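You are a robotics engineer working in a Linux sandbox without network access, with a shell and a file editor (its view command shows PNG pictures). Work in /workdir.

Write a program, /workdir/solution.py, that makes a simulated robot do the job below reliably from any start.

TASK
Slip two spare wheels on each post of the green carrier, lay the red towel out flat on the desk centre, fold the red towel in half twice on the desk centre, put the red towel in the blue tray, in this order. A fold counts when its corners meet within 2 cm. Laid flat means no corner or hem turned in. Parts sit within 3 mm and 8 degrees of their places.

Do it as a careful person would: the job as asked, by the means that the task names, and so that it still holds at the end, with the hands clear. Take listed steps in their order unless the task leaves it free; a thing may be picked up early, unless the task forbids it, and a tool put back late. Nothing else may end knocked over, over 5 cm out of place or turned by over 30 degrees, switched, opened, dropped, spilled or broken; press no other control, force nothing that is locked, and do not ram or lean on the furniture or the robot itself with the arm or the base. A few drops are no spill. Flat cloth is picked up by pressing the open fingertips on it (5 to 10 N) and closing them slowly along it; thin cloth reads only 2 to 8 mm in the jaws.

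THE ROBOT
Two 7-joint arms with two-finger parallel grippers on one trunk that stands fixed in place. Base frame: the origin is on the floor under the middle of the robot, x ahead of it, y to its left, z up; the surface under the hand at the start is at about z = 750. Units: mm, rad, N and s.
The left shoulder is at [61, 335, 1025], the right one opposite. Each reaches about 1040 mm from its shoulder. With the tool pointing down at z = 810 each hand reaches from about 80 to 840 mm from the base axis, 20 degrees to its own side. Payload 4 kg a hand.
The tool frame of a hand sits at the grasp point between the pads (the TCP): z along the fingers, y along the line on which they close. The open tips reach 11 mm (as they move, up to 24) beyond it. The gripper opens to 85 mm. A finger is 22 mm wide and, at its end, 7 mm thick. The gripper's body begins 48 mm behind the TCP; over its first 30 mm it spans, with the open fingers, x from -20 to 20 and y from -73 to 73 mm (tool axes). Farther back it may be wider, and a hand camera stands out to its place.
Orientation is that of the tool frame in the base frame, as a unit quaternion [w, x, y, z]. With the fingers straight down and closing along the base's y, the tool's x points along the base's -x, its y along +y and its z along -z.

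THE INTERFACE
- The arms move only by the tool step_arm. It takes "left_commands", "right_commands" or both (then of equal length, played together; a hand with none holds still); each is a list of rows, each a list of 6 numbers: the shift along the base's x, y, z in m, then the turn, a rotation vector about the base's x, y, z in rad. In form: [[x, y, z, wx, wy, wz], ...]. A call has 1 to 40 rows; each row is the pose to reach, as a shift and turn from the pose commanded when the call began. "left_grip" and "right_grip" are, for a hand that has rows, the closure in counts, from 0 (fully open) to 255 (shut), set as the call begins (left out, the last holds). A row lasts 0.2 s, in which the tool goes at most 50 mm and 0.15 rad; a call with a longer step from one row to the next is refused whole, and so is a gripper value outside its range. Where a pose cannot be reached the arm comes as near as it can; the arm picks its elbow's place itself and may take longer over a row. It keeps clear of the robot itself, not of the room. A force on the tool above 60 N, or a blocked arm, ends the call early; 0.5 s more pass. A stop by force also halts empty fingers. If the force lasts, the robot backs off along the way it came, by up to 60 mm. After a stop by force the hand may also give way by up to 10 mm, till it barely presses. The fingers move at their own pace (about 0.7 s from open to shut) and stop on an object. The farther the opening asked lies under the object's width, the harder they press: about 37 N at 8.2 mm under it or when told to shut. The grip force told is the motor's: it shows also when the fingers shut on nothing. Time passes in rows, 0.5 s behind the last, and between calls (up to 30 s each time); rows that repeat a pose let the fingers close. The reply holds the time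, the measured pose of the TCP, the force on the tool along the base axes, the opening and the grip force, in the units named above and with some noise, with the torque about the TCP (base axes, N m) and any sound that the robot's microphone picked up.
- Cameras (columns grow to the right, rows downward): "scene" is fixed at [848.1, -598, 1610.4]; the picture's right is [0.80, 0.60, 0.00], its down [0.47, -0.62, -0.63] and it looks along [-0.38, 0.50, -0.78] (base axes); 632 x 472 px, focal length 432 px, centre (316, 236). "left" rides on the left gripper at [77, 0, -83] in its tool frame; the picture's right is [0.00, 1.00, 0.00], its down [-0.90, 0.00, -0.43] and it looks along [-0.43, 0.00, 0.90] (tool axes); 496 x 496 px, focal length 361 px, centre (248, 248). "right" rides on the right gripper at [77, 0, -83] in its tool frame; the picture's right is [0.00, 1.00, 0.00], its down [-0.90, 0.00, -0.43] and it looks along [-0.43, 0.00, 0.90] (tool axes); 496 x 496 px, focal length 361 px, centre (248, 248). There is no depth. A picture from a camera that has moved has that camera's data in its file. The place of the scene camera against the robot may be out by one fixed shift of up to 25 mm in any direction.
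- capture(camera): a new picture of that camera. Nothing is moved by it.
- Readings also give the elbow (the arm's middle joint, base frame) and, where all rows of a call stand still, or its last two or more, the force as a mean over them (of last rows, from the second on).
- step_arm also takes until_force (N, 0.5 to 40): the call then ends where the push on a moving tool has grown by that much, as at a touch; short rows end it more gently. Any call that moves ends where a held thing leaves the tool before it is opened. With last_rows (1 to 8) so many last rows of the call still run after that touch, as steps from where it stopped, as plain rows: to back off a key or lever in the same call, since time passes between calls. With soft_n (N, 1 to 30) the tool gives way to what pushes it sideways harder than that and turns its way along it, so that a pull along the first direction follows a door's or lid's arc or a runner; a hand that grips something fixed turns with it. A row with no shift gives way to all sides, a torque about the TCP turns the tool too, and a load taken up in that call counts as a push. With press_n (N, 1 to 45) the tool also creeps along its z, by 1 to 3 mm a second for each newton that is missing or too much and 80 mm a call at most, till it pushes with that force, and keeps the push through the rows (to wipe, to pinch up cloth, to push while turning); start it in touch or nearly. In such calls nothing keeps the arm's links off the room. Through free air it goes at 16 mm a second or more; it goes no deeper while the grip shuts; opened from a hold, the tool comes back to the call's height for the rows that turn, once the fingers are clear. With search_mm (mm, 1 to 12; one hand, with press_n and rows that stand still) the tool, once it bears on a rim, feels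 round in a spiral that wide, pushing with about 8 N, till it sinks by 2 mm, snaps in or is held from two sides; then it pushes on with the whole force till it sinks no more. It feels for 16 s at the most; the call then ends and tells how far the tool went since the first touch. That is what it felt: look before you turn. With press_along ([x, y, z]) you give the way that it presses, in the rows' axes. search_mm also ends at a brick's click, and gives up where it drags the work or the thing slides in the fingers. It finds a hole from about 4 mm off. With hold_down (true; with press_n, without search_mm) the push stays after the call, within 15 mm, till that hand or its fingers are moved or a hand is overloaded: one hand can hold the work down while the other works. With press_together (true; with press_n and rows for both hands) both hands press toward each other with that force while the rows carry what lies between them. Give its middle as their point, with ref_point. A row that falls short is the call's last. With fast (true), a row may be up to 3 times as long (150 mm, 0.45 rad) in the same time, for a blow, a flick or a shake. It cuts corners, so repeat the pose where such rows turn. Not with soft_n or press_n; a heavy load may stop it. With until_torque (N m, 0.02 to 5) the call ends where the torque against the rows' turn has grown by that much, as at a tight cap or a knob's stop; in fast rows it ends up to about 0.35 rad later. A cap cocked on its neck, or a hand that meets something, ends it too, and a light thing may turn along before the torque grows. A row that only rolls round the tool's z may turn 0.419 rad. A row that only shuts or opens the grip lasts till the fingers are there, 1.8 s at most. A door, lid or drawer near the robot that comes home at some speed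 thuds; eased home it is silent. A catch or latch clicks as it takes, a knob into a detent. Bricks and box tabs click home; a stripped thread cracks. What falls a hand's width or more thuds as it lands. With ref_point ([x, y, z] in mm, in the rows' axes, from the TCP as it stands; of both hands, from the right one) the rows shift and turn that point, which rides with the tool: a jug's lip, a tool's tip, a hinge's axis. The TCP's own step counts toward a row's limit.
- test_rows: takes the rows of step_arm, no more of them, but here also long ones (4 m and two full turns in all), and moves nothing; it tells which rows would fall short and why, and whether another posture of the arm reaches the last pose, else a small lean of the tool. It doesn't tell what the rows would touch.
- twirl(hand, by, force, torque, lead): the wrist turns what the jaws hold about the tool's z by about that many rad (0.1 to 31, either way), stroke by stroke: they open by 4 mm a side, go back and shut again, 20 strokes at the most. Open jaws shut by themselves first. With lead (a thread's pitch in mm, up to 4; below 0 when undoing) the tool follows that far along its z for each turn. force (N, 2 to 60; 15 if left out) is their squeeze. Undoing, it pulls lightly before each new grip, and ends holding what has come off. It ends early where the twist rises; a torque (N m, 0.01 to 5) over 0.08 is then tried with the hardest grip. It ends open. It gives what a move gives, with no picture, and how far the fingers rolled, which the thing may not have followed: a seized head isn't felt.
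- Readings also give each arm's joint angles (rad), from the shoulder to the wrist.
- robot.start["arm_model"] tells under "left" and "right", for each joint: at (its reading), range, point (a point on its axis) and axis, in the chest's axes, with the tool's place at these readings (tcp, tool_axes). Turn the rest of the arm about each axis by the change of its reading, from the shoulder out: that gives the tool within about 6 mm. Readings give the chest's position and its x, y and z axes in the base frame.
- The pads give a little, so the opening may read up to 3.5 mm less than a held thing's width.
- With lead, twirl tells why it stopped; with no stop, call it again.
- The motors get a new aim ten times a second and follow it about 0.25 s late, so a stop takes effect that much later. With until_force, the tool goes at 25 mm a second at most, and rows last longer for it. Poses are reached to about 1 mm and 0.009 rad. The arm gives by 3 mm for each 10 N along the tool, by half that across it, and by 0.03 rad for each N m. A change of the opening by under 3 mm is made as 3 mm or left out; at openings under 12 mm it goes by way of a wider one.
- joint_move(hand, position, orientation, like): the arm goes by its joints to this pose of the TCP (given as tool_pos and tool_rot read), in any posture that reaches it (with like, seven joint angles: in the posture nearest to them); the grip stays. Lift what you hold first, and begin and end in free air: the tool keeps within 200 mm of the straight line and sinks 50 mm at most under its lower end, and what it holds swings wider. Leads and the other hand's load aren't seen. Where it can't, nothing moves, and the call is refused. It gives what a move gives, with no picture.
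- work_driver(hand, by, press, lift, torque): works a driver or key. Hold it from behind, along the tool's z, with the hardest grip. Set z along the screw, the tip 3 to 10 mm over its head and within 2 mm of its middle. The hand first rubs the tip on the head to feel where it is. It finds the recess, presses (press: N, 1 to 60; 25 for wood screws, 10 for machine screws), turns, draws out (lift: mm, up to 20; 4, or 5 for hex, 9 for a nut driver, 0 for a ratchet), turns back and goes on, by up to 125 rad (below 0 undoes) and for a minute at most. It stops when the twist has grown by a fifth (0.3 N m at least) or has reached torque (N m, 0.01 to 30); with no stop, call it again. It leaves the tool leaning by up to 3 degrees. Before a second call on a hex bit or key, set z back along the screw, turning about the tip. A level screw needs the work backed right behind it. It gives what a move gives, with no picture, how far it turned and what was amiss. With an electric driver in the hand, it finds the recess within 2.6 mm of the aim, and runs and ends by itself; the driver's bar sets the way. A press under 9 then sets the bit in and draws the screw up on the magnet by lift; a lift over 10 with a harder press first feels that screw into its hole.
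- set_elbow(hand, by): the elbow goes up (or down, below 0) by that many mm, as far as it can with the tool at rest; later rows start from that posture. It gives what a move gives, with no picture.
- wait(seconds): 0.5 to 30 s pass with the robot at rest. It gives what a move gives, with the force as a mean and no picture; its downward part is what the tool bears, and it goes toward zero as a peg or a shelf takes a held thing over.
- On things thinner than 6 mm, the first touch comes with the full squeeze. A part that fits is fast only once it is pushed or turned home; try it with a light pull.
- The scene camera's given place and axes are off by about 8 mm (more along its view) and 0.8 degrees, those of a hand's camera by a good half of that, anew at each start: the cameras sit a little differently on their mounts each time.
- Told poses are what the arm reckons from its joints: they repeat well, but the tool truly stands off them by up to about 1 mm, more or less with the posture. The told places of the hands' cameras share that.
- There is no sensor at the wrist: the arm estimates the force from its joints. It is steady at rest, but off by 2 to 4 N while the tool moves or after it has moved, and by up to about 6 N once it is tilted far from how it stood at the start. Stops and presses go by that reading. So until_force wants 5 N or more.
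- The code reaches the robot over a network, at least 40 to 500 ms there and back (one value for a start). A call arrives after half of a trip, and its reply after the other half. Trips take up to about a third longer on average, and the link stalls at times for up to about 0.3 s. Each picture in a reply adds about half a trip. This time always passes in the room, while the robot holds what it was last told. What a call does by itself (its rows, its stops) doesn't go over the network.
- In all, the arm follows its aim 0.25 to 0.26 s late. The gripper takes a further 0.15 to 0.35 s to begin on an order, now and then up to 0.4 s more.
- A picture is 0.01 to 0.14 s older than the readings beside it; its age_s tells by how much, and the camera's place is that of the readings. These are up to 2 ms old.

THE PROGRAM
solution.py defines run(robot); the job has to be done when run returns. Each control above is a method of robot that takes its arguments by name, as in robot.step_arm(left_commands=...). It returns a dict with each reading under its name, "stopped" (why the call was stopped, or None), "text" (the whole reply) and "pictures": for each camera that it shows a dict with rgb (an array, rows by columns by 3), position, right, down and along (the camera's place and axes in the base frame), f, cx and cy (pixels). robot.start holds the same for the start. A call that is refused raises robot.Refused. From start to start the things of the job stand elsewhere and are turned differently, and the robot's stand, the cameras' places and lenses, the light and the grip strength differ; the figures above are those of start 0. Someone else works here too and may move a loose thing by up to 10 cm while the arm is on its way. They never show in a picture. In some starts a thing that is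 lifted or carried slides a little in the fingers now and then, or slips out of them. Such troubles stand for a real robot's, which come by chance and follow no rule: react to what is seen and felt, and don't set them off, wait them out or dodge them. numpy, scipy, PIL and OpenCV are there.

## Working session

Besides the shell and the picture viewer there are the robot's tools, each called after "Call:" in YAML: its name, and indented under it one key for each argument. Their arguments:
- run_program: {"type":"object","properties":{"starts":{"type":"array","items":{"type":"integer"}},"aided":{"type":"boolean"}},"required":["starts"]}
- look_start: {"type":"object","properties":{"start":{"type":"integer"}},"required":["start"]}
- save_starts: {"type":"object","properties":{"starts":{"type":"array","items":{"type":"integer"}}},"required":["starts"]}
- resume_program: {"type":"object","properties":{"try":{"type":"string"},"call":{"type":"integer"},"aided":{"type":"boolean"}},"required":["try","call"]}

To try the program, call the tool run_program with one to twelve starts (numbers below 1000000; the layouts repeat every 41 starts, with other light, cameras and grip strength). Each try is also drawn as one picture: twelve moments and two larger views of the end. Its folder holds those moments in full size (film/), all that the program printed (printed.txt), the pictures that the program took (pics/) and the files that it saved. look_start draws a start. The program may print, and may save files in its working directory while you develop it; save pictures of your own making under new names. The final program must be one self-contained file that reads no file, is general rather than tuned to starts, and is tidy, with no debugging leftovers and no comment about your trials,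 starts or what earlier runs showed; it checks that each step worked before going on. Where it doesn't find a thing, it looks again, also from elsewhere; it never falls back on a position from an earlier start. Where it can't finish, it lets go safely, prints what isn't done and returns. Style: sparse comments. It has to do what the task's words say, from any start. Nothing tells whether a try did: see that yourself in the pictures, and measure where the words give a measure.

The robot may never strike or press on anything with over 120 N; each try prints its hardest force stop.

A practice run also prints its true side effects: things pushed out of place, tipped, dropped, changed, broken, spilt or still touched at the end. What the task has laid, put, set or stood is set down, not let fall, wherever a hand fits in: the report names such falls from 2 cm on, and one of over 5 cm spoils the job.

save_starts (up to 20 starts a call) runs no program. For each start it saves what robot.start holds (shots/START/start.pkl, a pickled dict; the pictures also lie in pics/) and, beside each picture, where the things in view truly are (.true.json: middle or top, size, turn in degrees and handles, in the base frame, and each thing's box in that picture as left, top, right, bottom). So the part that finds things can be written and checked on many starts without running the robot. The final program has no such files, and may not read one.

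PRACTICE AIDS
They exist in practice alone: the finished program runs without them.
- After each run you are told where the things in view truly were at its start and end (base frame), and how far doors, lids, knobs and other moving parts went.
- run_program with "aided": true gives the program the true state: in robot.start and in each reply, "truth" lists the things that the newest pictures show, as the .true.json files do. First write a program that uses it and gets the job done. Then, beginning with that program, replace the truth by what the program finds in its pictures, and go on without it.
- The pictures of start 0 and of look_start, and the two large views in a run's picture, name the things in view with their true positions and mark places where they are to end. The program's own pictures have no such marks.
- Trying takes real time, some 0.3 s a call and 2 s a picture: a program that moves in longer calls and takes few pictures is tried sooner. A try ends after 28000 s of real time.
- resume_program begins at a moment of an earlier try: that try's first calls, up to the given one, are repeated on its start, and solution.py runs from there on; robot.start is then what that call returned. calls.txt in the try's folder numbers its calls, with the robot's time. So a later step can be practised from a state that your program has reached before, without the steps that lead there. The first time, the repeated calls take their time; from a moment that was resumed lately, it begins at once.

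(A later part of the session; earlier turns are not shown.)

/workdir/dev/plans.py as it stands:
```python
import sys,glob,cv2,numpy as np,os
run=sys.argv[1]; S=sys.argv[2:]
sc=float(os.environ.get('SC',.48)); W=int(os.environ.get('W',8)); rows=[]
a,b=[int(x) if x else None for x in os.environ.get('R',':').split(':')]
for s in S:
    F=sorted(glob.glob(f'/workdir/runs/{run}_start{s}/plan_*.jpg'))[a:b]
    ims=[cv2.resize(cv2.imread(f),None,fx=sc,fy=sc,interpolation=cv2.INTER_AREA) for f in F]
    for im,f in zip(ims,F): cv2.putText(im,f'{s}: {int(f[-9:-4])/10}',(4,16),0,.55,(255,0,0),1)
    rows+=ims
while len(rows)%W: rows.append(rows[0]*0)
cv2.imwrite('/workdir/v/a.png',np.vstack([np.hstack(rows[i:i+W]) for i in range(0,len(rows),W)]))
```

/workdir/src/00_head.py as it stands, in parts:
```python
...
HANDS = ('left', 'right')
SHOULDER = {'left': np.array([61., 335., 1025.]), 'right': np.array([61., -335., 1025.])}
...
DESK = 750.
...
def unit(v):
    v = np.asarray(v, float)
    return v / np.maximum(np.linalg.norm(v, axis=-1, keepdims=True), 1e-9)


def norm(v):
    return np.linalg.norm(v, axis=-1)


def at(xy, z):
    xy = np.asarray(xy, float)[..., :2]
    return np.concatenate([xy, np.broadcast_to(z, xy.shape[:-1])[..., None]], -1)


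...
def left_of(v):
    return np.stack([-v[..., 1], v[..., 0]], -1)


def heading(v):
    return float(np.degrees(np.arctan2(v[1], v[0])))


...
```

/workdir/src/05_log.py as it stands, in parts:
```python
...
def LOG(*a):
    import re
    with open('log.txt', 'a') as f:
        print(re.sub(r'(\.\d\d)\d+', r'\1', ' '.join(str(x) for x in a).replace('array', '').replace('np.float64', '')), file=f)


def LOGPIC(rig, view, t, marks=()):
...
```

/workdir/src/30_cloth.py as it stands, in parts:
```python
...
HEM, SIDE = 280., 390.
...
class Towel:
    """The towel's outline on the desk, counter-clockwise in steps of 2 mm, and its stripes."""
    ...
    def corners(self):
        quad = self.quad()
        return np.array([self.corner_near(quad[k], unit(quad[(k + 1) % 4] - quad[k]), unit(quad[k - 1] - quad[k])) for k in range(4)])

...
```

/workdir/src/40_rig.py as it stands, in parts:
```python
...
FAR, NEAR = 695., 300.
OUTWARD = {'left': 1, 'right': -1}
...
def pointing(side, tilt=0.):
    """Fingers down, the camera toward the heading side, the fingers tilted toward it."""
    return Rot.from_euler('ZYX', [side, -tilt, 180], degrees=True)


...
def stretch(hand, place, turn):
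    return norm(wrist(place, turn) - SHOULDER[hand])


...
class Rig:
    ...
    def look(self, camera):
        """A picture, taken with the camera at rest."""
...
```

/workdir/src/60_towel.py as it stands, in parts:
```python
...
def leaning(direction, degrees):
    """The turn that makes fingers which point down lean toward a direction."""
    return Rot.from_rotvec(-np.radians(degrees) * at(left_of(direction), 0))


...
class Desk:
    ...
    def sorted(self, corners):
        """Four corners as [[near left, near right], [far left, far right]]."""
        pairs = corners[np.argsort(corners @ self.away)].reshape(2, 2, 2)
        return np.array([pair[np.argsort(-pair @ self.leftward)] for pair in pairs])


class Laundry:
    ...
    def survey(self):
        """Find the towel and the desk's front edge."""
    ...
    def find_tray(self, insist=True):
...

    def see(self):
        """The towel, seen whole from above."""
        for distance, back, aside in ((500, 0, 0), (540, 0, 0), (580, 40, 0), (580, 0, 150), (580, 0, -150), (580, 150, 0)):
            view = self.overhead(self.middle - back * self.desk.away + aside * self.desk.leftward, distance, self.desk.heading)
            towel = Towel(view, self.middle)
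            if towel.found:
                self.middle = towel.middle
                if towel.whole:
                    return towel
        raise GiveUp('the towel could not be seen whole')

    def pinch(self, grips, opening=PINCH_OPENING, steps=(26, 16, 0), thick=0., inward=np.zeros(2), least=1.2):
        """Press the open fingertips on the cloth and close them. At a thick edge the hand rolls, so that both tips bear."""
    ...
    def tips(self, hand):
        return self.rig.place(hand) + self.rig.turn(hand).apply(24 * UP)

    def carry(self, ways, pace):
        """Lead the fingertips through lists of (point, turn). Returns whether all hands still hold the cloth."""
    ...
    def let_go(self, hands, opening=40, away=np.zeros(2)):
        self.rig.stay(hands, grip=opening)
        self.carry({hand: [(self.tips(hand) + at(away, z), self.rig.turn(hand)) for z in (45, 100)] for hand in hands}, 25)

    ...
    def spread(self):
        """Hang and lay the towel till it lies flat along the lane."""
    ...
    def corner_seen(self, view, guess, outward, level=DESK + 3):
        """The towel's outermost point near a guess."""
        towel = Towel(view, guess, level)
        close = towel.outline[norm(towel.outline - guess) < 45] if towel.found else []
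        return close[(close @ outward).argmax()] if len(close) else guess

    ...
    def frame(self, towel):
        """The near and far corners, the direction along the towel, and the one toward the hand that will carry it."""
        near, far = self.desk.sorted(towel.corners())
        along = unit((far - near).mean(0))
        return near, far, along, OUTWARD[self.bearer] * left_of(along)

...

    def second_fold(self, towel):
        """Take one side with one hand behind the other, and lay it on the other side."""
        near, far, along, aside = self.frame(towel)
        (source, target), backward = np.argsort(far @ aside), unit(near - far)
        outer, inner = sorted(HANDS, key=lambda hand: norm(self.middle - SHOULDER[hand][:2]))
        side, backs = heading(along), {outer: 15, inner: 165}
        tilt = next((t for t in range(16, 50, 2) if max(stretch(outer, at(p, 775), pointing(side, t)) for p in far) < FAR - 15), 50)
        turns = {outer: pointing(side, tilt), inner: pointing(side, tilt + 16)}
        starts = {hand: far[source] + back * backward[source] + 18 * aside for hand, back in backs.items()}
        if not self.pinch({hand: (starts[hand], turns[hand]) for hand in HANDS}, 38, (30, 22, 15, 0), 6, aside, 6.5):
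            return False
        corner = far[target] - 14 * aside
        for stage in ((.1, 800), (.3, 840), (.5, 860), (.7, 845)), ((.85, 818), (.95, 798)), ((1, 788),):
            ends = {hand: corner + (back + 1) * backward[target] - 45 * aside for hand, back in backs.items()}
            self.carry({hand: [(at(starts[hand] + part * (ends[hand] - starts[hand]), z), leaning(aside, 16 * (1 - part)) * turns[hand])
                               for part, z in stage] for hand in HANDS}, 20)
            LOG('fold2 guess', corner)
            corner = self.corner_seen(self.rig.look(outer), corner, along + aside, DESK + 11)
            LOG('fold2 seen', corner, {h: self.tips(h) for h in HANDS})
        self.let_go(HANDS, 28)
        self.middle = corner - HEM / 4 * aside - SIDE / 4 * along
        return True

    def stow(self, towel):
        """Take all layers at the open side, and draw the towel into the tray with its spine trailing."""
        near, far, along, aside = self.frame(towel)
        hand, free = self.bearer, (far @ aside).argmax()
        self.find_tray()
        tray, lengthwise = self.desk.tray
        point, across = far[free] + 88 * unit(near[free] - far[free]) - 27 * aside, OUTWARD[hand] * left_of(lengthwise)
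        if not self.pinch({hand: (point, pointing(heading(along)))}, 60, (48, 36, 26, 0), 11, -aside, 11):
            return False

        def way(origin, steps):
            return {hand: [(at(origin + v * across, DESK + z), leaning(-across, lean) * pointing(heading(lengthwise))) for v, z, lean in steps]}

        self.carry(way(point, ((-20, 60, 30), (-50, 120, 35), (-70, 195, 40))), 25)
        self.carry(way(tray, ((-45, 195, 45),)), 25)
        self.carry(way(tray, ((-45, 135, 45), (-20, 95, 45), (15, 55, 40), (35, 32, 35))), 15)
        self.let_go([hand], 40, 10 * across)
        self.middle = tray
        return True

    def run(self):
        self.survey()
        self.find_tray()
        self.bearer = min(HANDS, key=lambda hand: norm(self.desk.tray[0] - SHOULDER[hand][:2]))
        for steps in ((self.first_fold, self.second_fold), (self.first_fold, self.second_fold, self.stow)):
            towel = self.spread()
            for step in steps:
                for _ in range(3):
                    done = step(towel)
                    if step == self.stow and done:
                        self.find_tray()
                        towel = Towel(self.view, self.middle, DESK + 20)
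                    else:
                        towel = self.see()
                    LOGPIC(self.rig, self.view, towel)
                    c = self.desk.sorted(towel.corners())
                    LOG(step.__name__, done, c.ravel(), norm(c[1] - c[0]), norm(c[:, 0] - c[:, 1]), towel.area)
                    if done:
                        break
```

```bash
cd /workdir; cat src/00_head.py src/05_log.py src/10_view.py; cat dev/mk.py dev/x3.py dev/r_towel.py b.sh
```

```text
"""Mounts four wheels on the carrier, then flattens the towel, folds it twice and puts it in the tray."""
import itertools
from collections import namedtuple
from functools import partial

import cv2
import numpy as np
from scipy import ndimage
from scipy.optimize import least_squares
from scipy.spatial.transform import Rotation as Rot

HANDS = ('left', 'right')
SHOULDER = {'left': np.array([61., 335., 1025.]), 'right': np.array([61., -335., 1025.])}
UP = np.array([0., 0., 1.])
DESK = 750.
LENS_AT, LENS_ALONG = np.array([77., 0., -83.]), np.array([-.43, 0., .903])


class GiveUp(Exception):
    """A step could not be finished."""


def unit(v):
    v = np.asarray(v, float)
    return v / np.maximum(np.linalg.norm(v, axis=-1, keepdims=True), 1e-9)


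def norm(v):
    return np.linalg.norm(v, axis=-1)


def at(xy, z):
    xy = np.asarray(xy, float)[..., :2]
    return np.concatenate([xy, np.broadcast_to(z, xy.shape[:-1])[..., None]], -1)


def cross2(a, b):
    return a[..., 0] * b[..., 1] - a[..., 1] * b[..., 0]


def left_of(v):
    return np.stack([-v[..., 1], v[..., 0]], -1)


def heading(v):
    return float(np.degrees(np.arctan2(v[1], v[0])))


def toward(degrees):
    return np.stack([np.cos(np.radians(degrees)), np.sin(np.radians(degrees))], -1)


def between(a, b):
    return float(np.degrees(np.arccos(np.clip(unit(a) @ unit(b), -1, 1))))


def swing(a, b):
    """The shortest rotation that takes direction a to direction b."""
    return Rot.from_rotvec(unit(np.cross(a, b)) * np.radians(between(a, b)))


def tip_length(opening):
    return np.interp(opening, [0, 20, 45, 65, 85], [24, 23.5, 21, 17, 11])


np.set_printoptions(precision=2, suppress=True, linewidth=200)


def LOG(*a):
    import re
    with open('log.txt', 'a') as f:
        print(re.sub(r'(\.\d\d)\d+', r'\1', ' '.join(str(x) for x in a).replace('array', '').replace('np.float64', '')), file=f)


def LOGPIC(rig, view, t, marks=()):
    im = t.plan.warp(view, view.rgb, 753).copy()
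    P = lambda p: tuple(np.round(t.plan.cells(p)).astype(int))
    if t.found:
        cv2.polylines(im, [np.round(t.plan.cells(t.outline)).astype(np.int32)], True, (0, 160, 255), 1)
        for k in t.tips():
            cv2.circle(im, P(k.point), int(2 + 10 * k.score), (0, 200, 0), 1)
    for th in rig.state.get('truth', []):
        if th['name'] == 'red towel':
            for c in th['own_corners']:
                cv2.circle(im, P(np.array(c)), 3, (0, 0, 255), -1)
    for hand, (p, r) in dict(marks).items():
        y = r.apply([0, 18, 0])
        cv2.line(im, P(p - y), P(p + y), (255, 255, 0) if hand == 'left' else (0, 0, 0), 3)
        cv2.line(im, P(p), P(p + r.apply([40, 0, 0])), (255, 255, 0) if hand == 'left' else (0, 0, 0), 1)
    c = np.round(t.plan.cells(t.middle)) if t.found else (420, 420)
    im = cv2.getRectSubPix(im, (540, 540), (float(c[0]), float(c[1])))
    cv2.imwrite('plan_%05d.jpg' % (10 * rig.state['clock']), np.ascontiguousarray(im.transpose(1, 0, 2)[::-1, ::-1, ::-1]))
# ---------------------------------------------------------------- cameras

class View:
    """A picture with its camera's place, corrected by the mount's error (shift in mm, turn in rad)."""

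    def __init__(self, picture, error=np.zeros(6)):
        self.rgb = np.ascontiguousarray(np.asarray(picture['rgb'])[..., :3], np.uint8)
        self.f = float(picture['f'])
        self.centre = np.array([picture['cx'], picture['cy']], float) - .5
        axes = np.array([picture['right'], picture['down'], picture['along']], float).T
        self.told = np.array(picture['position'], float), Rot.from_matrix(axes).as_matrix()
        self.clear = np.ones(self.rgb.shape[:2], np.uint8)
        self.correct(error)

    def correct(self, error):
        place, axes = self.told
        self.place = place + axes @ error[:3]
        self.axes = axes @ Rot.from_rotvec(error[3:]).as_matrix()

    def project(self, points):
        q = (np.asarray(points, float) - self.place) @ self.axes
        return self.centre + self.f * q[..., :2] / np.maximum(q[..., 2:], 1.)

    def rays(self, pixels):
        return unit(at((np.asarray(pixels, float) - self.centre) / self.f, 1.) @ self.axes.T)

    def on_level(self, pixels, z):
        rays = self.rays(pixels)
        return self.place + rays * (z - self.place[2]) / np.minimum(rays[..., 2:], -1e-3)

    def inside(self, pixels, margin=3):
        size = np.array(self.rgb.shape[1::-1])
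        return np.all((pixels >= margin) & (pixels <= size - 1 - margin), -1)

    def hide_fingers(self, place, turn, opening):
        gap = opening / 2 - 1.5
        for side in (-1, 1):
            for box in (((-13, 13), (gap, gap + 11), (-30, tip_length(opening) + 2)), ((-21, 21), (gap, gap + 32), (-55, -22)),
                        ((-21, 21), (0, 75), (-60, -47))):
                corners = place + turn.apply(np.array(list(itertools.product(*box))) * [1, side, 1])
                cv2.fillConvexPoly(self.clear, cv2.convexHull(self.project(corners).clip(-3000, 3000).astype(np.int32)), 0)

    def size_of(self, mm, point):
        return mm * self.f / max((point - self.place) @ self.axes[:, 2], 1.)


def sample(image, pixels):
    return ndimage.map_coordinates(image, [pixels[..., 1], pixels[..., 0]], order=1, mode='nearest', output=float)


def triangulate(places, rays, track):
    across = np.eye(3) - rays[:, :, None] * rays[:, None, :]
    a, b = np.zeros((track.max() + 1, 3, 3)), np.zeros((track.max() + 1, 3))
    np.add.at(a, track, across)
    np.add.at(b, track, np.einsum('nij,nj->ni', across, places))
    return np.linalg.solve(a + 1e-9 * np.eye(3), b[..., None])[..., 0]


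class Plan:
    """A square grid on the desk, seen from above."""

    def __init__(self, middle, half, step=1.):
        self.origin, self.step, self.n = np.asarray(middle, float)[:2] - half, step, int(2 * half / step)

    def places(self, cells):
        return self.origin + np.asarray(cells, float) * self.step

    def cells(self, places):
        return (np.asarray(places, float)[..., :2] - self.origin) / self.step

    def grid(self):
        return self.places(np.stack(np.meshgrid(np.arange(self.n), np.arange(self.n)), -1))

    def warp(self, view, image, z):
        pixels = view.project(at(self.grid(), z)).astype(np.float32)
        return cv2.remap(image, pixels, None, cv2.INTER_LINEAR)


def feature_tracks(views, middle):
    """Rows of (track, view, column, row) for marks on the desk that three or more views share."""
    plan, level, flat, clear = Plan(middle, 300, .75), DESK + 12, [], []
    for view in views:
        grey = np.log(plan.warp(view, view.rgb[..., 1], level).astype(np.float32) + 25)
        flat.append(np.clip(128 + 200 * (cv2.GaussianBlur(grey, (0, 0), 1.2) - cv2.GaussianBlur(grey, (0, 0), 7)), 0, 255).astype(np.uint8))
        clear.append(cv2.erode(plan.warp(view, view.clear, level), np.ones((21, 21))))
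    marks = cv2.goodFeaturesToTrack(flat[0], 300, .02, 8, mask=clear[0], blockSize=7)
    if marks is None:
        return np.zeros((0, 4))
    rows, count = [], np.zeros(len(marks))
    for n, view in enumerate(views):
        there, found, _ = cv2.calcOpticalFlowPyrLK(flat[0], flat[n], marks, None, winSize=(17, 17), maxLevel=3)
        back = cv2.calcOpticalFlowPyrLK(flat[n], flat[0], there, None, winSize=(17, 17), maxLevel=3)[0]
        good = (found[:, 0] > 0) & (norm(back - marks)[:, 0] < .4) & (sample(clear[n], there[:, 0]) > .5)
        for k in np.flatnonzero(good):
            a, b = (cv2.getRectSubPix(im, (15, 15), tuple(map(float, p[k, 0]))) for im, p in ((flat[0], marks), (flat[n], there)))
            if cv2.matchTemplate(a, b, cv2.TM_CCOEFF_NORMED)[0, 0] > .85:
                rows.append((k, n, *view.project(at(plan.places(there[k, 0]), level))))
                count[k] += 1
    return np.array([r for r in rows if count[r[0]] >= 3]).reshape(-1, 4)


def mount_error(views, middle):
    """The error of a hand camera's mount that makes its views agree, or None."""
    rows = feature_tracks(views, middle)

    def misses(error):
        places, rays, seen = np.zeros((len(rows), 3)), np.zeros((len(rows), 3)), np.zeros((len(rows), 2))
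        for n, view in enumerate(views):
            view.correct(error)
            places[index == n], rays[index == n] = view.place, view.rays(rows[index == n, 2:])
        points = triangulate(places, rays, track)[track]
        for n, view in enumerate(views):
            seen[index == n] = view.project(points[index == n])
        return seen - rows[:, 2:]

    error, spread = np.zeros(6), np.array([5, 5, 5, .005, .005, .005])
    for limit in (3., 1.5, 1., 1.):
        if len(set(rows[:, 0])) < 12:
            return None
        track, index = np.unique(rows[:, 0], return_inverse=True)[1], rows[:, 1]
        error = least_squares(lambda e: np.append(misses(e), .4 * e / spread), error, x_scale=spread,
                              loss='cauchy', f_scale=limit / 2).x
        rows = rows[~np.isin(track, track[norm(misses(error)) > limit])]
    return error


"usage: mk.py RUN START BODY -> solution.py that goes on from a resumed state"
import sys,re,glob,numpy as np
run,s,body=sys.argv[1:4]
L=open(f'/workdir/runs/{run}_start{s}/log.txt').read().split('\n')
num=lambda l:[float(x) for x in re.findall(r'-?\d+\.?\d*',l)]
g=lambda k:[num(l) for l in L if l.startswith(k)]
E={h:([0]*7 if not g('calibrated '+h) else g('calibrated '+h)[-1])[1:] for h in ('left','right')}
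sv=g('survey')[-1]; tr=g('tray')[0]; ca=g('carrier')[-1]
src=''.join(open(f).read() for f in sorted(glob.glob('/workdir/src/[0-8]*.py')))
src+=f'''

def resumed(robot):
    rig = Rig(robot)
    for h, e in {E}.items():
        rig.errors[h] = np.append(e[:3], np.radians(e[3:6]))
    carrier = Carrier({ca[2:5]}, Rot.from_euler('z', {ca[8]}, degrees=True))
    L = Laundry(rig, carrier)
    L.desk = Desk(np.array({sv[:2]}), toward({tr[4]}), carrier, np.array({sv[4:6]}))
    L.desk.put_tray(np.array({tr[:2]}), unit({tr[2:4]}))
    L.middle = L.desk.spot(205)[:2]
    return rig, L


def T(rig, tag='', cam='scene'):
    rig.call('capture', camera=cam)
    for t in rig.state['truth']:
        if t['name'] == 'red towel':
            C = np.array(t['own_corners'])
            print(tag, C.astype(int).tolist(), t['top_z'], *[(h[0], np.round(rig.place(h) + rig.turn(h).apply(24 * UP)).astype(int).tolist(), rig.opening(h), rig.state[h + '_ft_force'][2]) for h in HANDS if rig.place(h)[2] < 960])
            return C

'''+open(f'/workdir/dev/{body}.py').read()
open('/workdir/solution.py','w').write(src)
def run(robot):
    rig, self = resumed(robot)
    self.middle = np.array([605., -155])
    for n, back in enumerate((60, 95, 40)):
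        towel = self.see()
        T(rig, 'start %d' % back, 'right')
        LOGPIC(rig, self.view, towel)
        near, far = self.desk.sorted(towel.corners())
        along = unit(far[1] - near[1]); across = left_of(along); hand = 'right'
        point = far[1] - back * along + 27 * across
        self.pinch({hand: (point, pointing(heading(along), 0))}, 60, (48, 36, 26, 0), 11, across)
        T(rig, 'pinched', hand)
        def way(origin, steps):
            return {hand: [(at(origin + v * across, DESK + z), leaning(across, lean) * pointing(heading(along))) for v, z, lean in steps]}
        self.carry(way(point, ((20, 60, 30), (50, 120, 35), (70, 190, 35))), 25)
        T(rig, 'hang'); rig.look(hand)
        goal = point + 50 * across
        self.carry(way(goal, ((115, 180, 45), (110, 125, 45), (70, 95, 45), (20, 50, 40), (0, 28, 35))), 15)
        T(rig, 'down', hand)
        self.let_go([hand], 40, -12 * across)
        T(rig, 'laid', hand)
        self.middle = self.middle + 50 * across
    LOGPIC(rig, self.view, self.see())
def run(robot):
    rig = Rig(robot)
    rig.repose('left', *parking('left'))
    m = Mounting(rig)
    try:
        m.locate()
        m.see_carrier()
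        Laundry(rig, m.carrier).run()
    except GiveUp as e:
        print('Not done:', e)
    print('END', rig.state['clock'])
#!/bin/bash
cat src/[0-8]*.py dev/$1.py > solution.py; python -m pyflakes solution.py 2>/dev/null; python -c "import ast;ast.parse(open('solution.py').read())"
```

```bash
cd /workdir; grep -E "^(tray|pinch|first_fold|second_fold|stow|  stop)" runs/032_start13/log.txt | cut -c1-260 | tail -32; R=2:10 W=4 SC=.7 python dev/plans.py 032 13
```

```text
pinched {'left': 4.5, 'right': 4.9}
  stop 289.6 stopped in row 12 (left hand): the force on the tool changed by as much as was asked; the commanded pose now l
pinch {'left': (([714.8 ,  69.01]), ([717.19,  67.81, 754.36]), 3.8), 'right': (([ 759.44, -166.36]), ([ 762.17, -165.29,  759.25]), 4.9)}
pinched {'left': 3.8, 'right': 3.8}
  stop 334.8 stopped in row 12 (right hand): the force on the tool changed by as much as was asked; the commanded pose now 
pinch {'left': (([536.89, 115.16]), ([540.1 , 114.57, 753.4 ]), 3.5), 'right': (([ 541.65, -130.99]), ([ 543.96, -130.1 ,  753.5 ]), 4.5)}
pinched {'left': 3.1, 'right': 4.5}
first_fold True [ 545.32  140.89  564.13 -143.41  738.35  149.43  754.02 -135.74] [193.22 190.05] [284.92 285.6 ] 55125.0
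pinch {'left': (([ 738.28, -118.36]), ([ 742.65, -114.75,  763.  ]), 3.1), 'right': (([ 588.4 , -124.41]), ([ 591.4 , -120.53,  765.31]), 8.0)}
pinched {'left': 2.8, 'right': 8.0}
second_fold False [ 544.47  128.29  563.59 -149.7   740.01  134.78  740.28 -156.95] [195.65 176.85] [278.65 291.74] 54327.0
pinch {'left': (([ 575.46, -132.18]), ([ 578.4 , -131.29,  761.66]), 8.4), 'right': (([ 725.33, -138.34]), ([ 728.28, -133.62,  761.43]), 5.9)}
pinched {'left': 7.7, 'right': 5.9}
second_fold False [ 544.59  115.73  563.92 -159.84  741.63  121.63  736.53 -168.07] [197.13 172.8 ] [276.25 289.75] 53992.0
pinch {'left': (([ 571.83, -142.22]), ([ 574.78, -140.32,  761.71]), 8.0), 'right': (([ 721.66, -149.36]), ([ 724.25, -144.09,  762.24]), 6.3)}
pinched {'left': 7.7, 'right': 5.9}
second_fold False [ 546.51  105.14  560.11 -173.86  743.41  106.08  738.79 -178.78] [196.9  178.74] [279.33 284.9 ] 54134.0
tray (([647.9 , 304.93]), ([1.  , 0.02])) desk 0.22 [713.66 -11.03 750.  ]
  stop 493.1 stopped in row 3 (left hand): the held thing left the tool; the commanded pose is now the measured one
pinch {'left': (([655.12,  78.66]), ([658.82,  72.68, 755.84]), 4.5)}
pinched {'left': 4.5}
stow False [ 552.45  108.83  559.49 -173.31  740.59  111.62  736.91 -179.5 ] [188.16 177.53] [282.22 291.14] 54506.0
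tray (([647.18, 304.83]), ([1.  , 0.02])) desk 0.22 [713.66 -11.03 750.  ]
  stop 521.4 stopped in row 3 (left hand): the held thing left the tool; the commanded pose is now the measured one
pinch {'left': (([652.35,  83.31]), ([654.91,  76.81, 756.65]), 5.2)}
pinched {'left': 4.5}
stow False [ 552.88  113.13  559.71 -168.    739.74  112.84  737.44 -177.29] [186.87 177.97] [281.21 290.13] 54837.0
tray (([647.47, 304.59]), ([1.  , 0.02])) desk 0.22 [713.66 -11.03 750.  ]
  stop 552.1 stopped in row 3 (left hand): the held thing left the tool; the commanded pose is now the measured one
pinch {'left': (([651.04,  85.98]), ([654.66,  79.72, 755.51]), 4.9)}
pinched {'left': 4.5}
stow False [ 549.98  111.56  560.04 -169.04  732.84  117.34  739.05 -175.64] [182.95 179.12] [280.78 293.04] 54687.0
```

View /workdir/v/a.png

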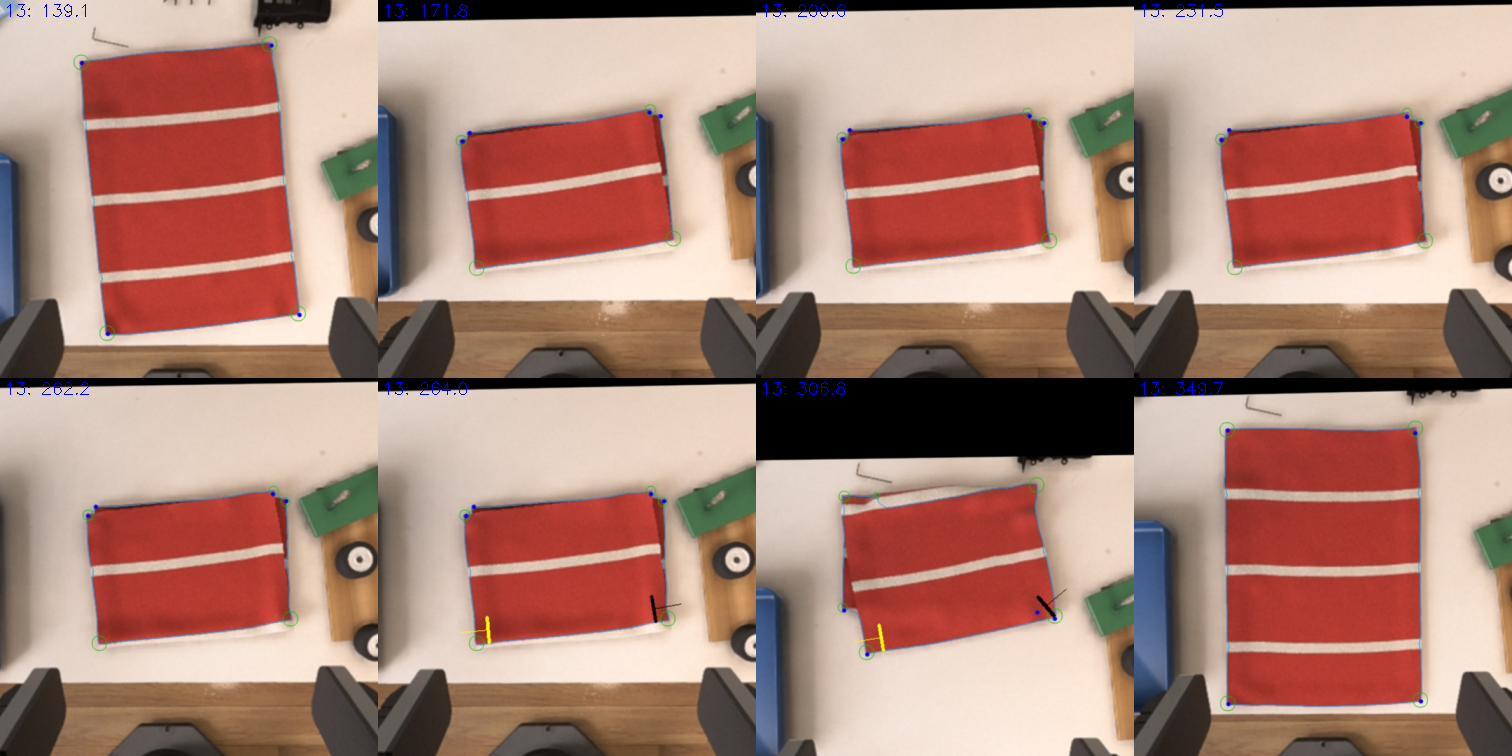

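```bash
cd /workdir; cat > dev/p2.py <<'E'
import sys,re,ast,numpy as np
run=sys.argv[1]
num=lambda l:[float(x) for x in re.findall(r'-?\d+\.?\d*',l)]
I=lambda a:np.round(a).astype(int).tolist()
for s in sys.argv[2:]:
    last=None; st=0
    for l in open(f'/workdir/runs/{run}_start{s}/log.txt'):
        l=l.rstrip()
        if l.startswith('  look'):
            t=ast.literal_eval(l[l.index('['):])
            if t: last=np.array(t[0][0],float)
        elif l.startswith('first_fold True'): st=1
        elif l.startswith('choose') or l.startswith('second_fold True') or l.startswith('tray'): st=0
        elif st and l.startswith('pinch '):
            v=np.reshape(num(l),(-1,6))
            if len(v)<2: continue
            k=v[:,0].argmax(); far,near=v[k],v[1-k]
            al=(far-near)[:2]; al/=np.linalg.norm(al); le=np.array([-al[1],al[0]])
            two=last[np.argsort(np.linalg.norm(last[:,:2]-far[:2],axis=1))[:2]]; two=two[np.argsort(two[:,2])]
            sg=np.sign((last[:,:2].mean(0)-far[:2])@le); M=np.array([-al,sg*le]).T
            print(s,'outer','LR'[k],'aim from bottom',I((far[:2]-two[0,:2])@M),'top',I((far[:2]-two[1,:2])@M),'tips-aim',I((far[2:4]-far[:2])@M),I((near[2:4]-near[:2])@M),'z',far[4],near[4],'jaw',far[5],near[5])
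E
python dev/p2.py 032 11 13 16 3 18 9; ls runs/032_start11 | head -50; ls runs/032_start11/pics | wc -l
```

```text
11 outer L aim from bottom [10, 20] top [13, 6] tips-aim [-2, 4] [-2, 4] z 759.44 760.22 jaw 8.0 8.8
11 outer L aim from bottom [9, 20] top [12, 10] tips-aim [-2, 3] [-2, 3] z 758.01 759.78 jaw 7.6 11.6
11 outer L aim from bottom [10, 19] top [13, 11] tips-aim [-1, 2] [-2, 3] z 758.26 760.5 jaw 8.0 8.4
11 outer L aim from bottom [9, 18] top [12, 8] tips-aim [-3, 3] [-2, 5] z 757.32 760.01 jaw 8.4 8.4
13 outer R aim from bottom [2, 20] top [9, 5] tips-aim [-3, 3] [-4, 2] z 761.24 762.67 jaw 3.5 8.8
13 outer R aim from bottom [1, 19] top [12, -2] tips-aim [-3, 4] [-2, 0] z 760.46 761.24 jaw 5.9 8.4
13 outer R aim from bottom [-2, 21] top [8, 1] tips-aim [-3, 3] [-3, 2] z 759.79 761.37 jaw 6.6 8.4
13 outer L aim from bottom [1, 17] top [7, 6] tips-aim [-5, 3] [-3, 4] z 763.0 765.31 jaw 3.1 8.0
13 outer R aim from bottom [10, 17] top [19, -11] tips-aim [-3, 5] [-3, 1] z 761.43 761.66 jaw 5.9 8.4
13 outer R aim from bottom [14, 19] top [21, -20] tips-aim [-2, 5] [-3, 2] z 762.24 761.71 jaw 6.3 8.0
16 outer L aim from bottom [4, 18] top [6, 5] tips-aim [-2, 2] [-3, 5] z 757.99 760.78 jaw 6.8 10.0
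16 outer L aim from bottom [6, 19] top [9, 9] tips-aim [-2, 1] [-3, 4] z 758.71 760.32 jaw 5.2 8.4
16 outer L aim from bottom [8, 18] top [9, 14] tips-aim [-3, -1] [-3, 5] z 757.62 760.6 jaw 6.8 8.0
16 outer L aim from bottom [4, 19] top [9, 6] tips-aim [-2, 2] [-3, 6] z 757.69 761.98 jaw 8.4 8.0
3 outer R aim from bottom [8, 17] top [10, 4] tips-aim [-2, 4] [-2, 1] z 756.21 759.58 jaw 7.2 13.2
3 outer R aim from bottom [10, 19] top [9, 7] tips-aim [-1, 4] [-2, 2] z 756.88 759.28 jaw 6.8 11.5
3 outer R aim from bottom [7, 16] top [8, 9] tips-aim [-2, 5] [-2, 2] z 756.33 758.71 jaw 7.2 8.8
18 outer L aim from bottom [5, 15] top [8, 3] tips-aim [-1, 4] [-1, 4] z 758.47 759.72 jaw 6.7 14.3
18 outer L aim from bottom [6, 16] top [10, 11] tips-aim [-2, 3] [-2, 5] z 756.91 760.0 jaw 7.6 9.2
18 outer L aim from bottom [7, 17] top [10, 13] tips-aim [0, 3] [-3, 5] z 758.29 759.8 jaw 8.4 14.0
18 outer L aim from bottom [7, 14] top [10, 1] tips-aim [0, 4] [-2, 5] z 757.84 759.54 jaw 5.9 12.3
18 outer L aim from bottom [6, 10] top [10, 14] tips-aim [0, 4] [-3, 3] z 758.26 760.0 jaw 6.4 13.7
18 outer L aim from bottom [7, 12] top [8, 12] tips-aim [-1, 3] [-2, 5] z 759.14 760.51 jaw 6.4 12.3
9 outer R aim from bottom [7, 19] top [11, 4] tips-aim [-2, 5] [-2, 1] z 757.35 760.7 jaw 4.6 13.7
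9 outer R aim from bottom [1, 13] top [12, 13] tips-aim [-3, 6] [-2, 2] z 757.93 760.19 jaw 4.9 8.4
9 outer R aim from bottom [13, 19] top [14, 17] tips-aim [-3, 2] [-2, 3] z 757.24 759.89 jaw 12.2 8.7
9 outer R aim from bottom [6, 17] top [9, 5] tips-aim [-6, 4] [-2, -1] z 757.92 760.98 jaw 4.2 13.7
9 outer R aim from bottom [4, 15] top [12, 14] tips-aim [-3, 4] [-1, 3] z 756.41 760.17 jaw 5.3 12.2
9 outer R aim from bottom [9, 19] top [12, 15] tips-aim [-3, 2] [-2, 4] z 756.47 761.41 jaw 6.5 8.0
calls.txt
film
film.png
log.txt
pics
plan_00497.jpg
plan_00918.jpg
plan_01199.jpg
plan_01591.jpg
plan_01835.jpg
plan_02232.jpg
plan_02626.jpg
plan_03012.jpg
plan_03348.jpg
plan_03630.jpg
plan_03928.jpg
plan_04244.jpg
plan_04259.jpg
plan_04627.jpg
plan_05043.jpg
plan_05450.jpg
plan_05872.jpg
plan_06262.jpg
plan_06672.jpg
plan_07046.jpg
plan_07440.jpg
plan_07779.jpg
plan_08115.jpg
plan_08471.jpg
printed.txt
solution.py
118
```

```bash
cd /workdir; for s in 11 3 16; do grep -E "^(tray|pinch|stow|  stop|  look)" runs/032_start$s/log.txt | cut -c1-240 | tail -6; done; R=-2: W=6 SC=.55 python dev/plans.py 032 11 3 16
```

```text
tray (([647.85, 399.27]), ([1.  , 0.05])) desk 0.07 [711.32 102.79 750.  ]
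pinch {'left': (([655.1, 208.2]), ([655.75, 198.22, 758.71]), 13.6)}
pinched {'left': 11.6}
  look right 847.1 [([[723.0, 481.0, 777.0], [700.0, 467.0, 757.0], [720.0, 484.0, 757.0], [722.0, 486.0, 767.0]], 0.26, 793.0)]
tray (([647.85, 399.09]), ([1.  , 0.05])) desk 0.07 [711.32 102.79 750.  ]
stow True [534.62 455.08 552.02 324.81 727.21 491.17 750.1  351.  ] [195.95 199.8 ] [131.43 142.03] 30148.0
tray (([550.17, 271.01]), ([1.  , 0.03])) desk -0.02 [612.98 -73.45 750.  ]
pinch {'left': (([614.52,  24.91]), ([614.84,  14.24, 758.03]), 12.8)}
pinched {'left': 11.2}
  look right 530.8 [([[623.0, 344.0, 772.0], [599.0, 341.0, 757.0], [614.0, 356.0, 757.0], [618.0, 358.0, 761.0]], 0.25, 808.0)]
tray (([550.17, 271.51]), ([1.  , 0.03])) desk -0.02 [612.98 -73.45 750.  ]
stow True [455.49 345.78 444.33 219.6  621.39 358.04 639.06 210.53] [166.36 194.95] [126.67 148.57] 27793.0
tray (([649.7 , 423.96]), ([1.  , 0.06])) desk 0.11 [715.05 134.28 750.  ]
pinch {'left': (([701.18, 271.75]), ([701.83, 262.71, 761.85]), 13.2)}
pinched {'left': 12.8}
  look right 626.6 [([[712.0, 511.0, 757.0], [719.0, 509.0, 767.0], [715.0, 506.0, 780.0], [716.0, 493.0, 757.0]], 0.25, 794.0)]
tray (([649.13, 414.94]), ([1.  , 0.06])) desk 0.11 [715.07 126.09 750.  ]
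stow True [547.15 488.47 554.09 356.3  720.69 514.68 744.53 372.62] [175.5  191.14] [132.35 144.05] 26507.0
```

View /workdir/v/a.png

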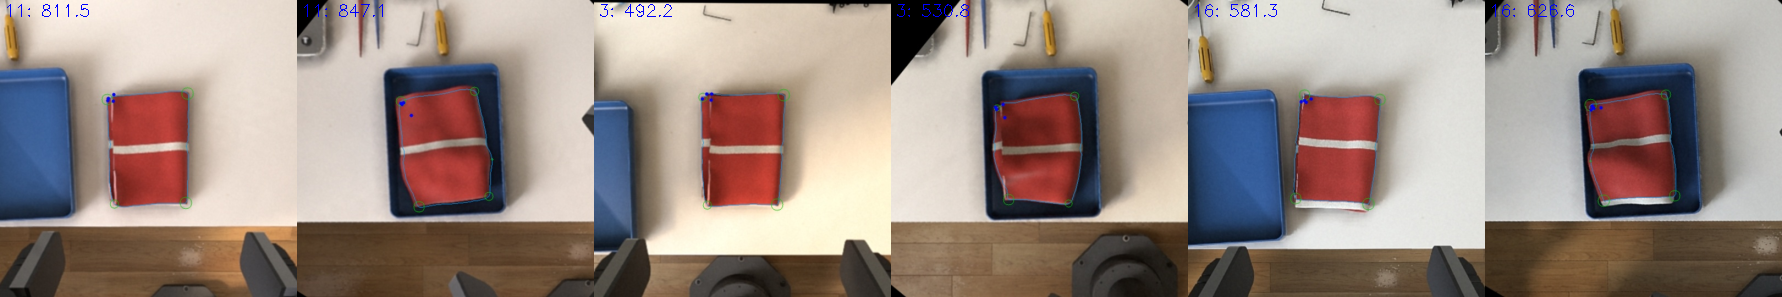

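```bash
cd /workdir; grep -n -B4 -A3 SHORT runs/032_start13/log.txt | cut -c1-330; grep -n -B4 -A3 SHORT runs/032_start16/log.txt | cut -c1-330; grep -h "^room" runs/032_start*/log.txt | awk '{print int($2)}' | sort -n | head -30 | tr '\n' ' '
```

```text
117-first_fold True [ 545.32  140.89  564.13 -143.41  738.35  149.43  754.02 -135.74] [193.22 190.05] [284.92 285.6 ] 55125.0
118-pinch {'left': (([ 738.28, -118.36]), ([ 742.65, -114.75,  763.  ]), 3.1), 'right': (([ 588.4 , -124.41]), ([ 591.4 , -120.53,  765.31]), 8.0)}
119-pinched {'left': 2.8, 'right': 8.0}
120-room -40.25
121:  SHORT 407.3 ['right hand out of reach, approached as far as the arm can: row 1 (row 1: the arm would meet the other arm; short by 15.0 mm and 0.05 rad)']
122-  look right 415.1 [([[741.0, 121.0, 753.0], [735.0, -156.0, 761.0], [745.0, -128.0, 762.0], [728.0, 132.0, 758.0]], 0.52, 770.0)]
123-second_fold False [ 544.47  128.29  563.59 -149.7   740.01  134.78  740.28 -156.95] [195.65 176.85] [278.65 291.74] 54327.0
124-pinch {'left': (([ 575.46, -132.18]), ([ 578.4 , -131.29,  761.66]), 8.4), 'right': (([ 725.33, -138.34]), ([ 728.28, -133.62,  761.43]), 5.9)}
143-fold2 guess [775.96 268.71]
144-  look left 499.6 [([[774.0, 270.0, 758.0], [766.0, 225.0, 806.0], [762.0, 222.0, 783.0], [778.0, 258.0, 756.0]], 0.27, 806.0)]
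145-fold2 seen [776.53 268.99] {'left': ([758.49, 223.95, 788.15]), 'right': ([608.65, 226.08, 787.57])}
146-room 21.03
147:  SHORT 506.0 ['right hand out of reach, approached as far as the arm can: row 5 (row 5: the arm would meet the other arm; short by 36.0 mm and 0.0 rad)']
148-  look right 506.0 [([[774.0, 270.0, 758.0], [770.0, 265.0, 764.0], [765.0, 261.0, 778.0], [778.0, 258.0, 755.0]], 0.27, 782.0)]
149-second_fold True [586.61 275.89 583.57 141.41 779.87 271.51 784.25 126.73] [193.31 201.21] [134.51 144.85] 27765.0
150-  look right 512.7 [([[774.0, 270.0, 758.0], [770.0, 265.0, 764.0], [765.0, 261.0, 778.0], [778.0, 258.0, 755.0]], 0.27, 782.0)]
-40 -6 -5 -2 -1 -1 2 3 3 4 4 5 6 8 9 10 11 15 15 16 17 18 18 18 19 21 21 21 21 21 
```

```bash
cd /workdir; python - <<'E'
import re
p='src/60_towel.py'; s=open(p).read()
s=s.replace('''    def see(self):
        """The towel, seen whole from above."""''','''    def see(self, height=3):
        """The towel, seen whole from above."""''').replace('''            towel = Towel(view, self.middle)
            if towel.found:
                self.middle = towel.middle
                if towel.whole:''','''            towel = Towel(view, self.middle, DESK + height)
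            if towel.found:
                self.middle = towel.middle
                if towel.whole:''')
a=s.index('    def second_fold'); b=s.index('    def stow')
s=s[:a]+'''    def second_fold(self, towel):
        """Take one side with one hand behind the other, and lay it on the other side."""
        near, far, along, aside = self.frame(towel)
        (source, target), backward, side = np.argsort(far @ aside), unit(near - far), heading(along)

        def least_tilt(hand):
            return next((t for t in range(16, 56, 2) if all(stretch(hand, at(far[k] - 25 * along, 775), leaning(aside, roll) * pointing(side, t)) < FAR - 15
                                                            for k, roll in ((source, 18), (target, 0)))), 56)

        outer, inner = sorted(HANDS, key=lambda hand: (least_tilt(hand), norm(self.middle - SHOULDER[hand][:2])))
        backs, turns = {outer: 27, inner: 172}, {outer: pointing(side, least_tilt(outer)), inner: pointing(side, least_tilt(outer) + 18)}
        starts = {hand: far[source] + back * backward[source] + 20 * aside for hand, back in backs.items()}
        if not self.pinch({hand: (starts[hand], turns[hand]) for hand in HANDS}, 38, (30, 22, 15, 0), 6, aside, 6.5):
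            return False
        corner = far[target] - 14 * aside
        for stage in ((.1, 800), (.3, 840), (.5, 860), (.7, 845)), ((.85, 818), (.95, 798)), ((1, 788),):
            ends = {hand: corner + (back - 5) * backward[target] - 45 * aside for hand, back in backs.items()}
            self.carry({hand: [(at(starts[hand] + part * (ends[hand] - starts[hand]), z), leaning(aside, 16 * (1 - part)) * turns[hand])
                               for part, z in stage] for hand in HANDS}, 20)
            LOG('fold2 guess', corner)
            corner = self.corner_seen(self.rig.look(outer), corner, along + aside, DESK + 11)
            LOG('fold2 seen', corner, {h: self.tips(h) for h in HANDS})
        self.let_go(HANDS, 28)
        self.middle = corner - HEM / 4 * aside - SIDE / 4 * along
        return True

'''+s[b:]
a=s.index('    def stow'); b=s.index('    def run')
s=s[:a]+'''    def stow(self, towel, back=60, inside=33, opening=56, thick=6, low=18, lean=20, slide=0, drag=15):
        """Take all layers at the open side, and draw the towel into the tray with its spine trailing."""
        near, far, along, aside = self.frame(towel)
        hand, free = self.bearer, (far @ aside).argmax()
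        self.find_tray()
        tray, lengthwise = self.desk.tray
        point, across = far[free] + back * unit(near[free] - far[free]) - inside * aside, OUTWARD[hand] * left_of(lengthwise)
        if not self.pinch({hand: (point, pointing(heading(along)))}, opening, (46, 36, 26, 0), thick, -aside, 11):
            return False
        offset = np.array([along, aside]) @ (point - np.mean([near, far], (0, 1)))
        ahead, length = unit(offset @ [lengthwise, across]), norm(abs(offset) + [100, 72])
        goal = tray + (offset - [0, 8]) @ [lengthwise, across]

        def way(origin, steps):
            return {hand: [(at(origin + v * ahead + u * lengthwise, DESK + z), leaning(-ahead, lean) * pointing(heading(lengthwise))) for v, u, z, lean in steps]}

        reach = 2 * norm(offset) + 30
        self.carry(way(point, ((-20, 0, 60, 30), (-.45 * reach, 0, 120, 35), (-.6 * reach, 0, length + 50, 40))), 25)
        self.carry(way(goal, ((-.7 * reach - drag, 0, length + 50, 45),)), 25)
        self.carry(way(goal, ((-.7 * reach - drag, 0, length - 10, 45), (-.45 * reach - drag, slide, .6 * length, 45), (-20 - drag, slide, 55, 40),
                              (-4, slide / 3, 32, 30), (0, 0, low, lean))), 15)
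        self.let_go([hand], 40, 10 * across)
        self.middle = tray
        return True

'''+s[b:]
a=s.index('    def run')
s=s[:a]+'''    def run(self):
        self.survey()
        self.find_tray()
        self.bearer = min(HANDS, key=lambda hand: norm(self.desk.tray[0] - SHOULDER[hand][:2]))
        towel = self.spread()
        for step, height in ((self.first_fold, 10), (self.second_fold, 18), (self.stow, 20)):
            for _ in range(3):
                LOG('check', step.__name__, self.rig.state['clock'])
                done = step(towel)
                if step == self.stow and done:
                    self.find_tray()
                    towel = Towel(self.view, self.middle, DESK + 20)
                else:
                    towel = self.see(height)
                LOGPIC(self.rig, self.view, towel)
                c = self.desk.sorted(towel.corners())
                LOG(step.__name__, done, c.ravel(), norm(c[1] - c[0]), norm(c[:, 0] - c[:, 1]), towel.area)
                if done:
                    break
            else:
                return
'''
open(p,'w').write(s)
E
sed -i "s/elif l.startswith('check'): out.append('\\\\n   '+l\[:150\])/elif l.startswith('verdict'): out.append('\\\\n   '+l[:150])/" dev/sum.py; grep -n verdict dev/sum.py; ./b.sh r_towel
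```

```text
24:        elif l.startswith('verdict'): out.append('\n   '+l[:150])
```

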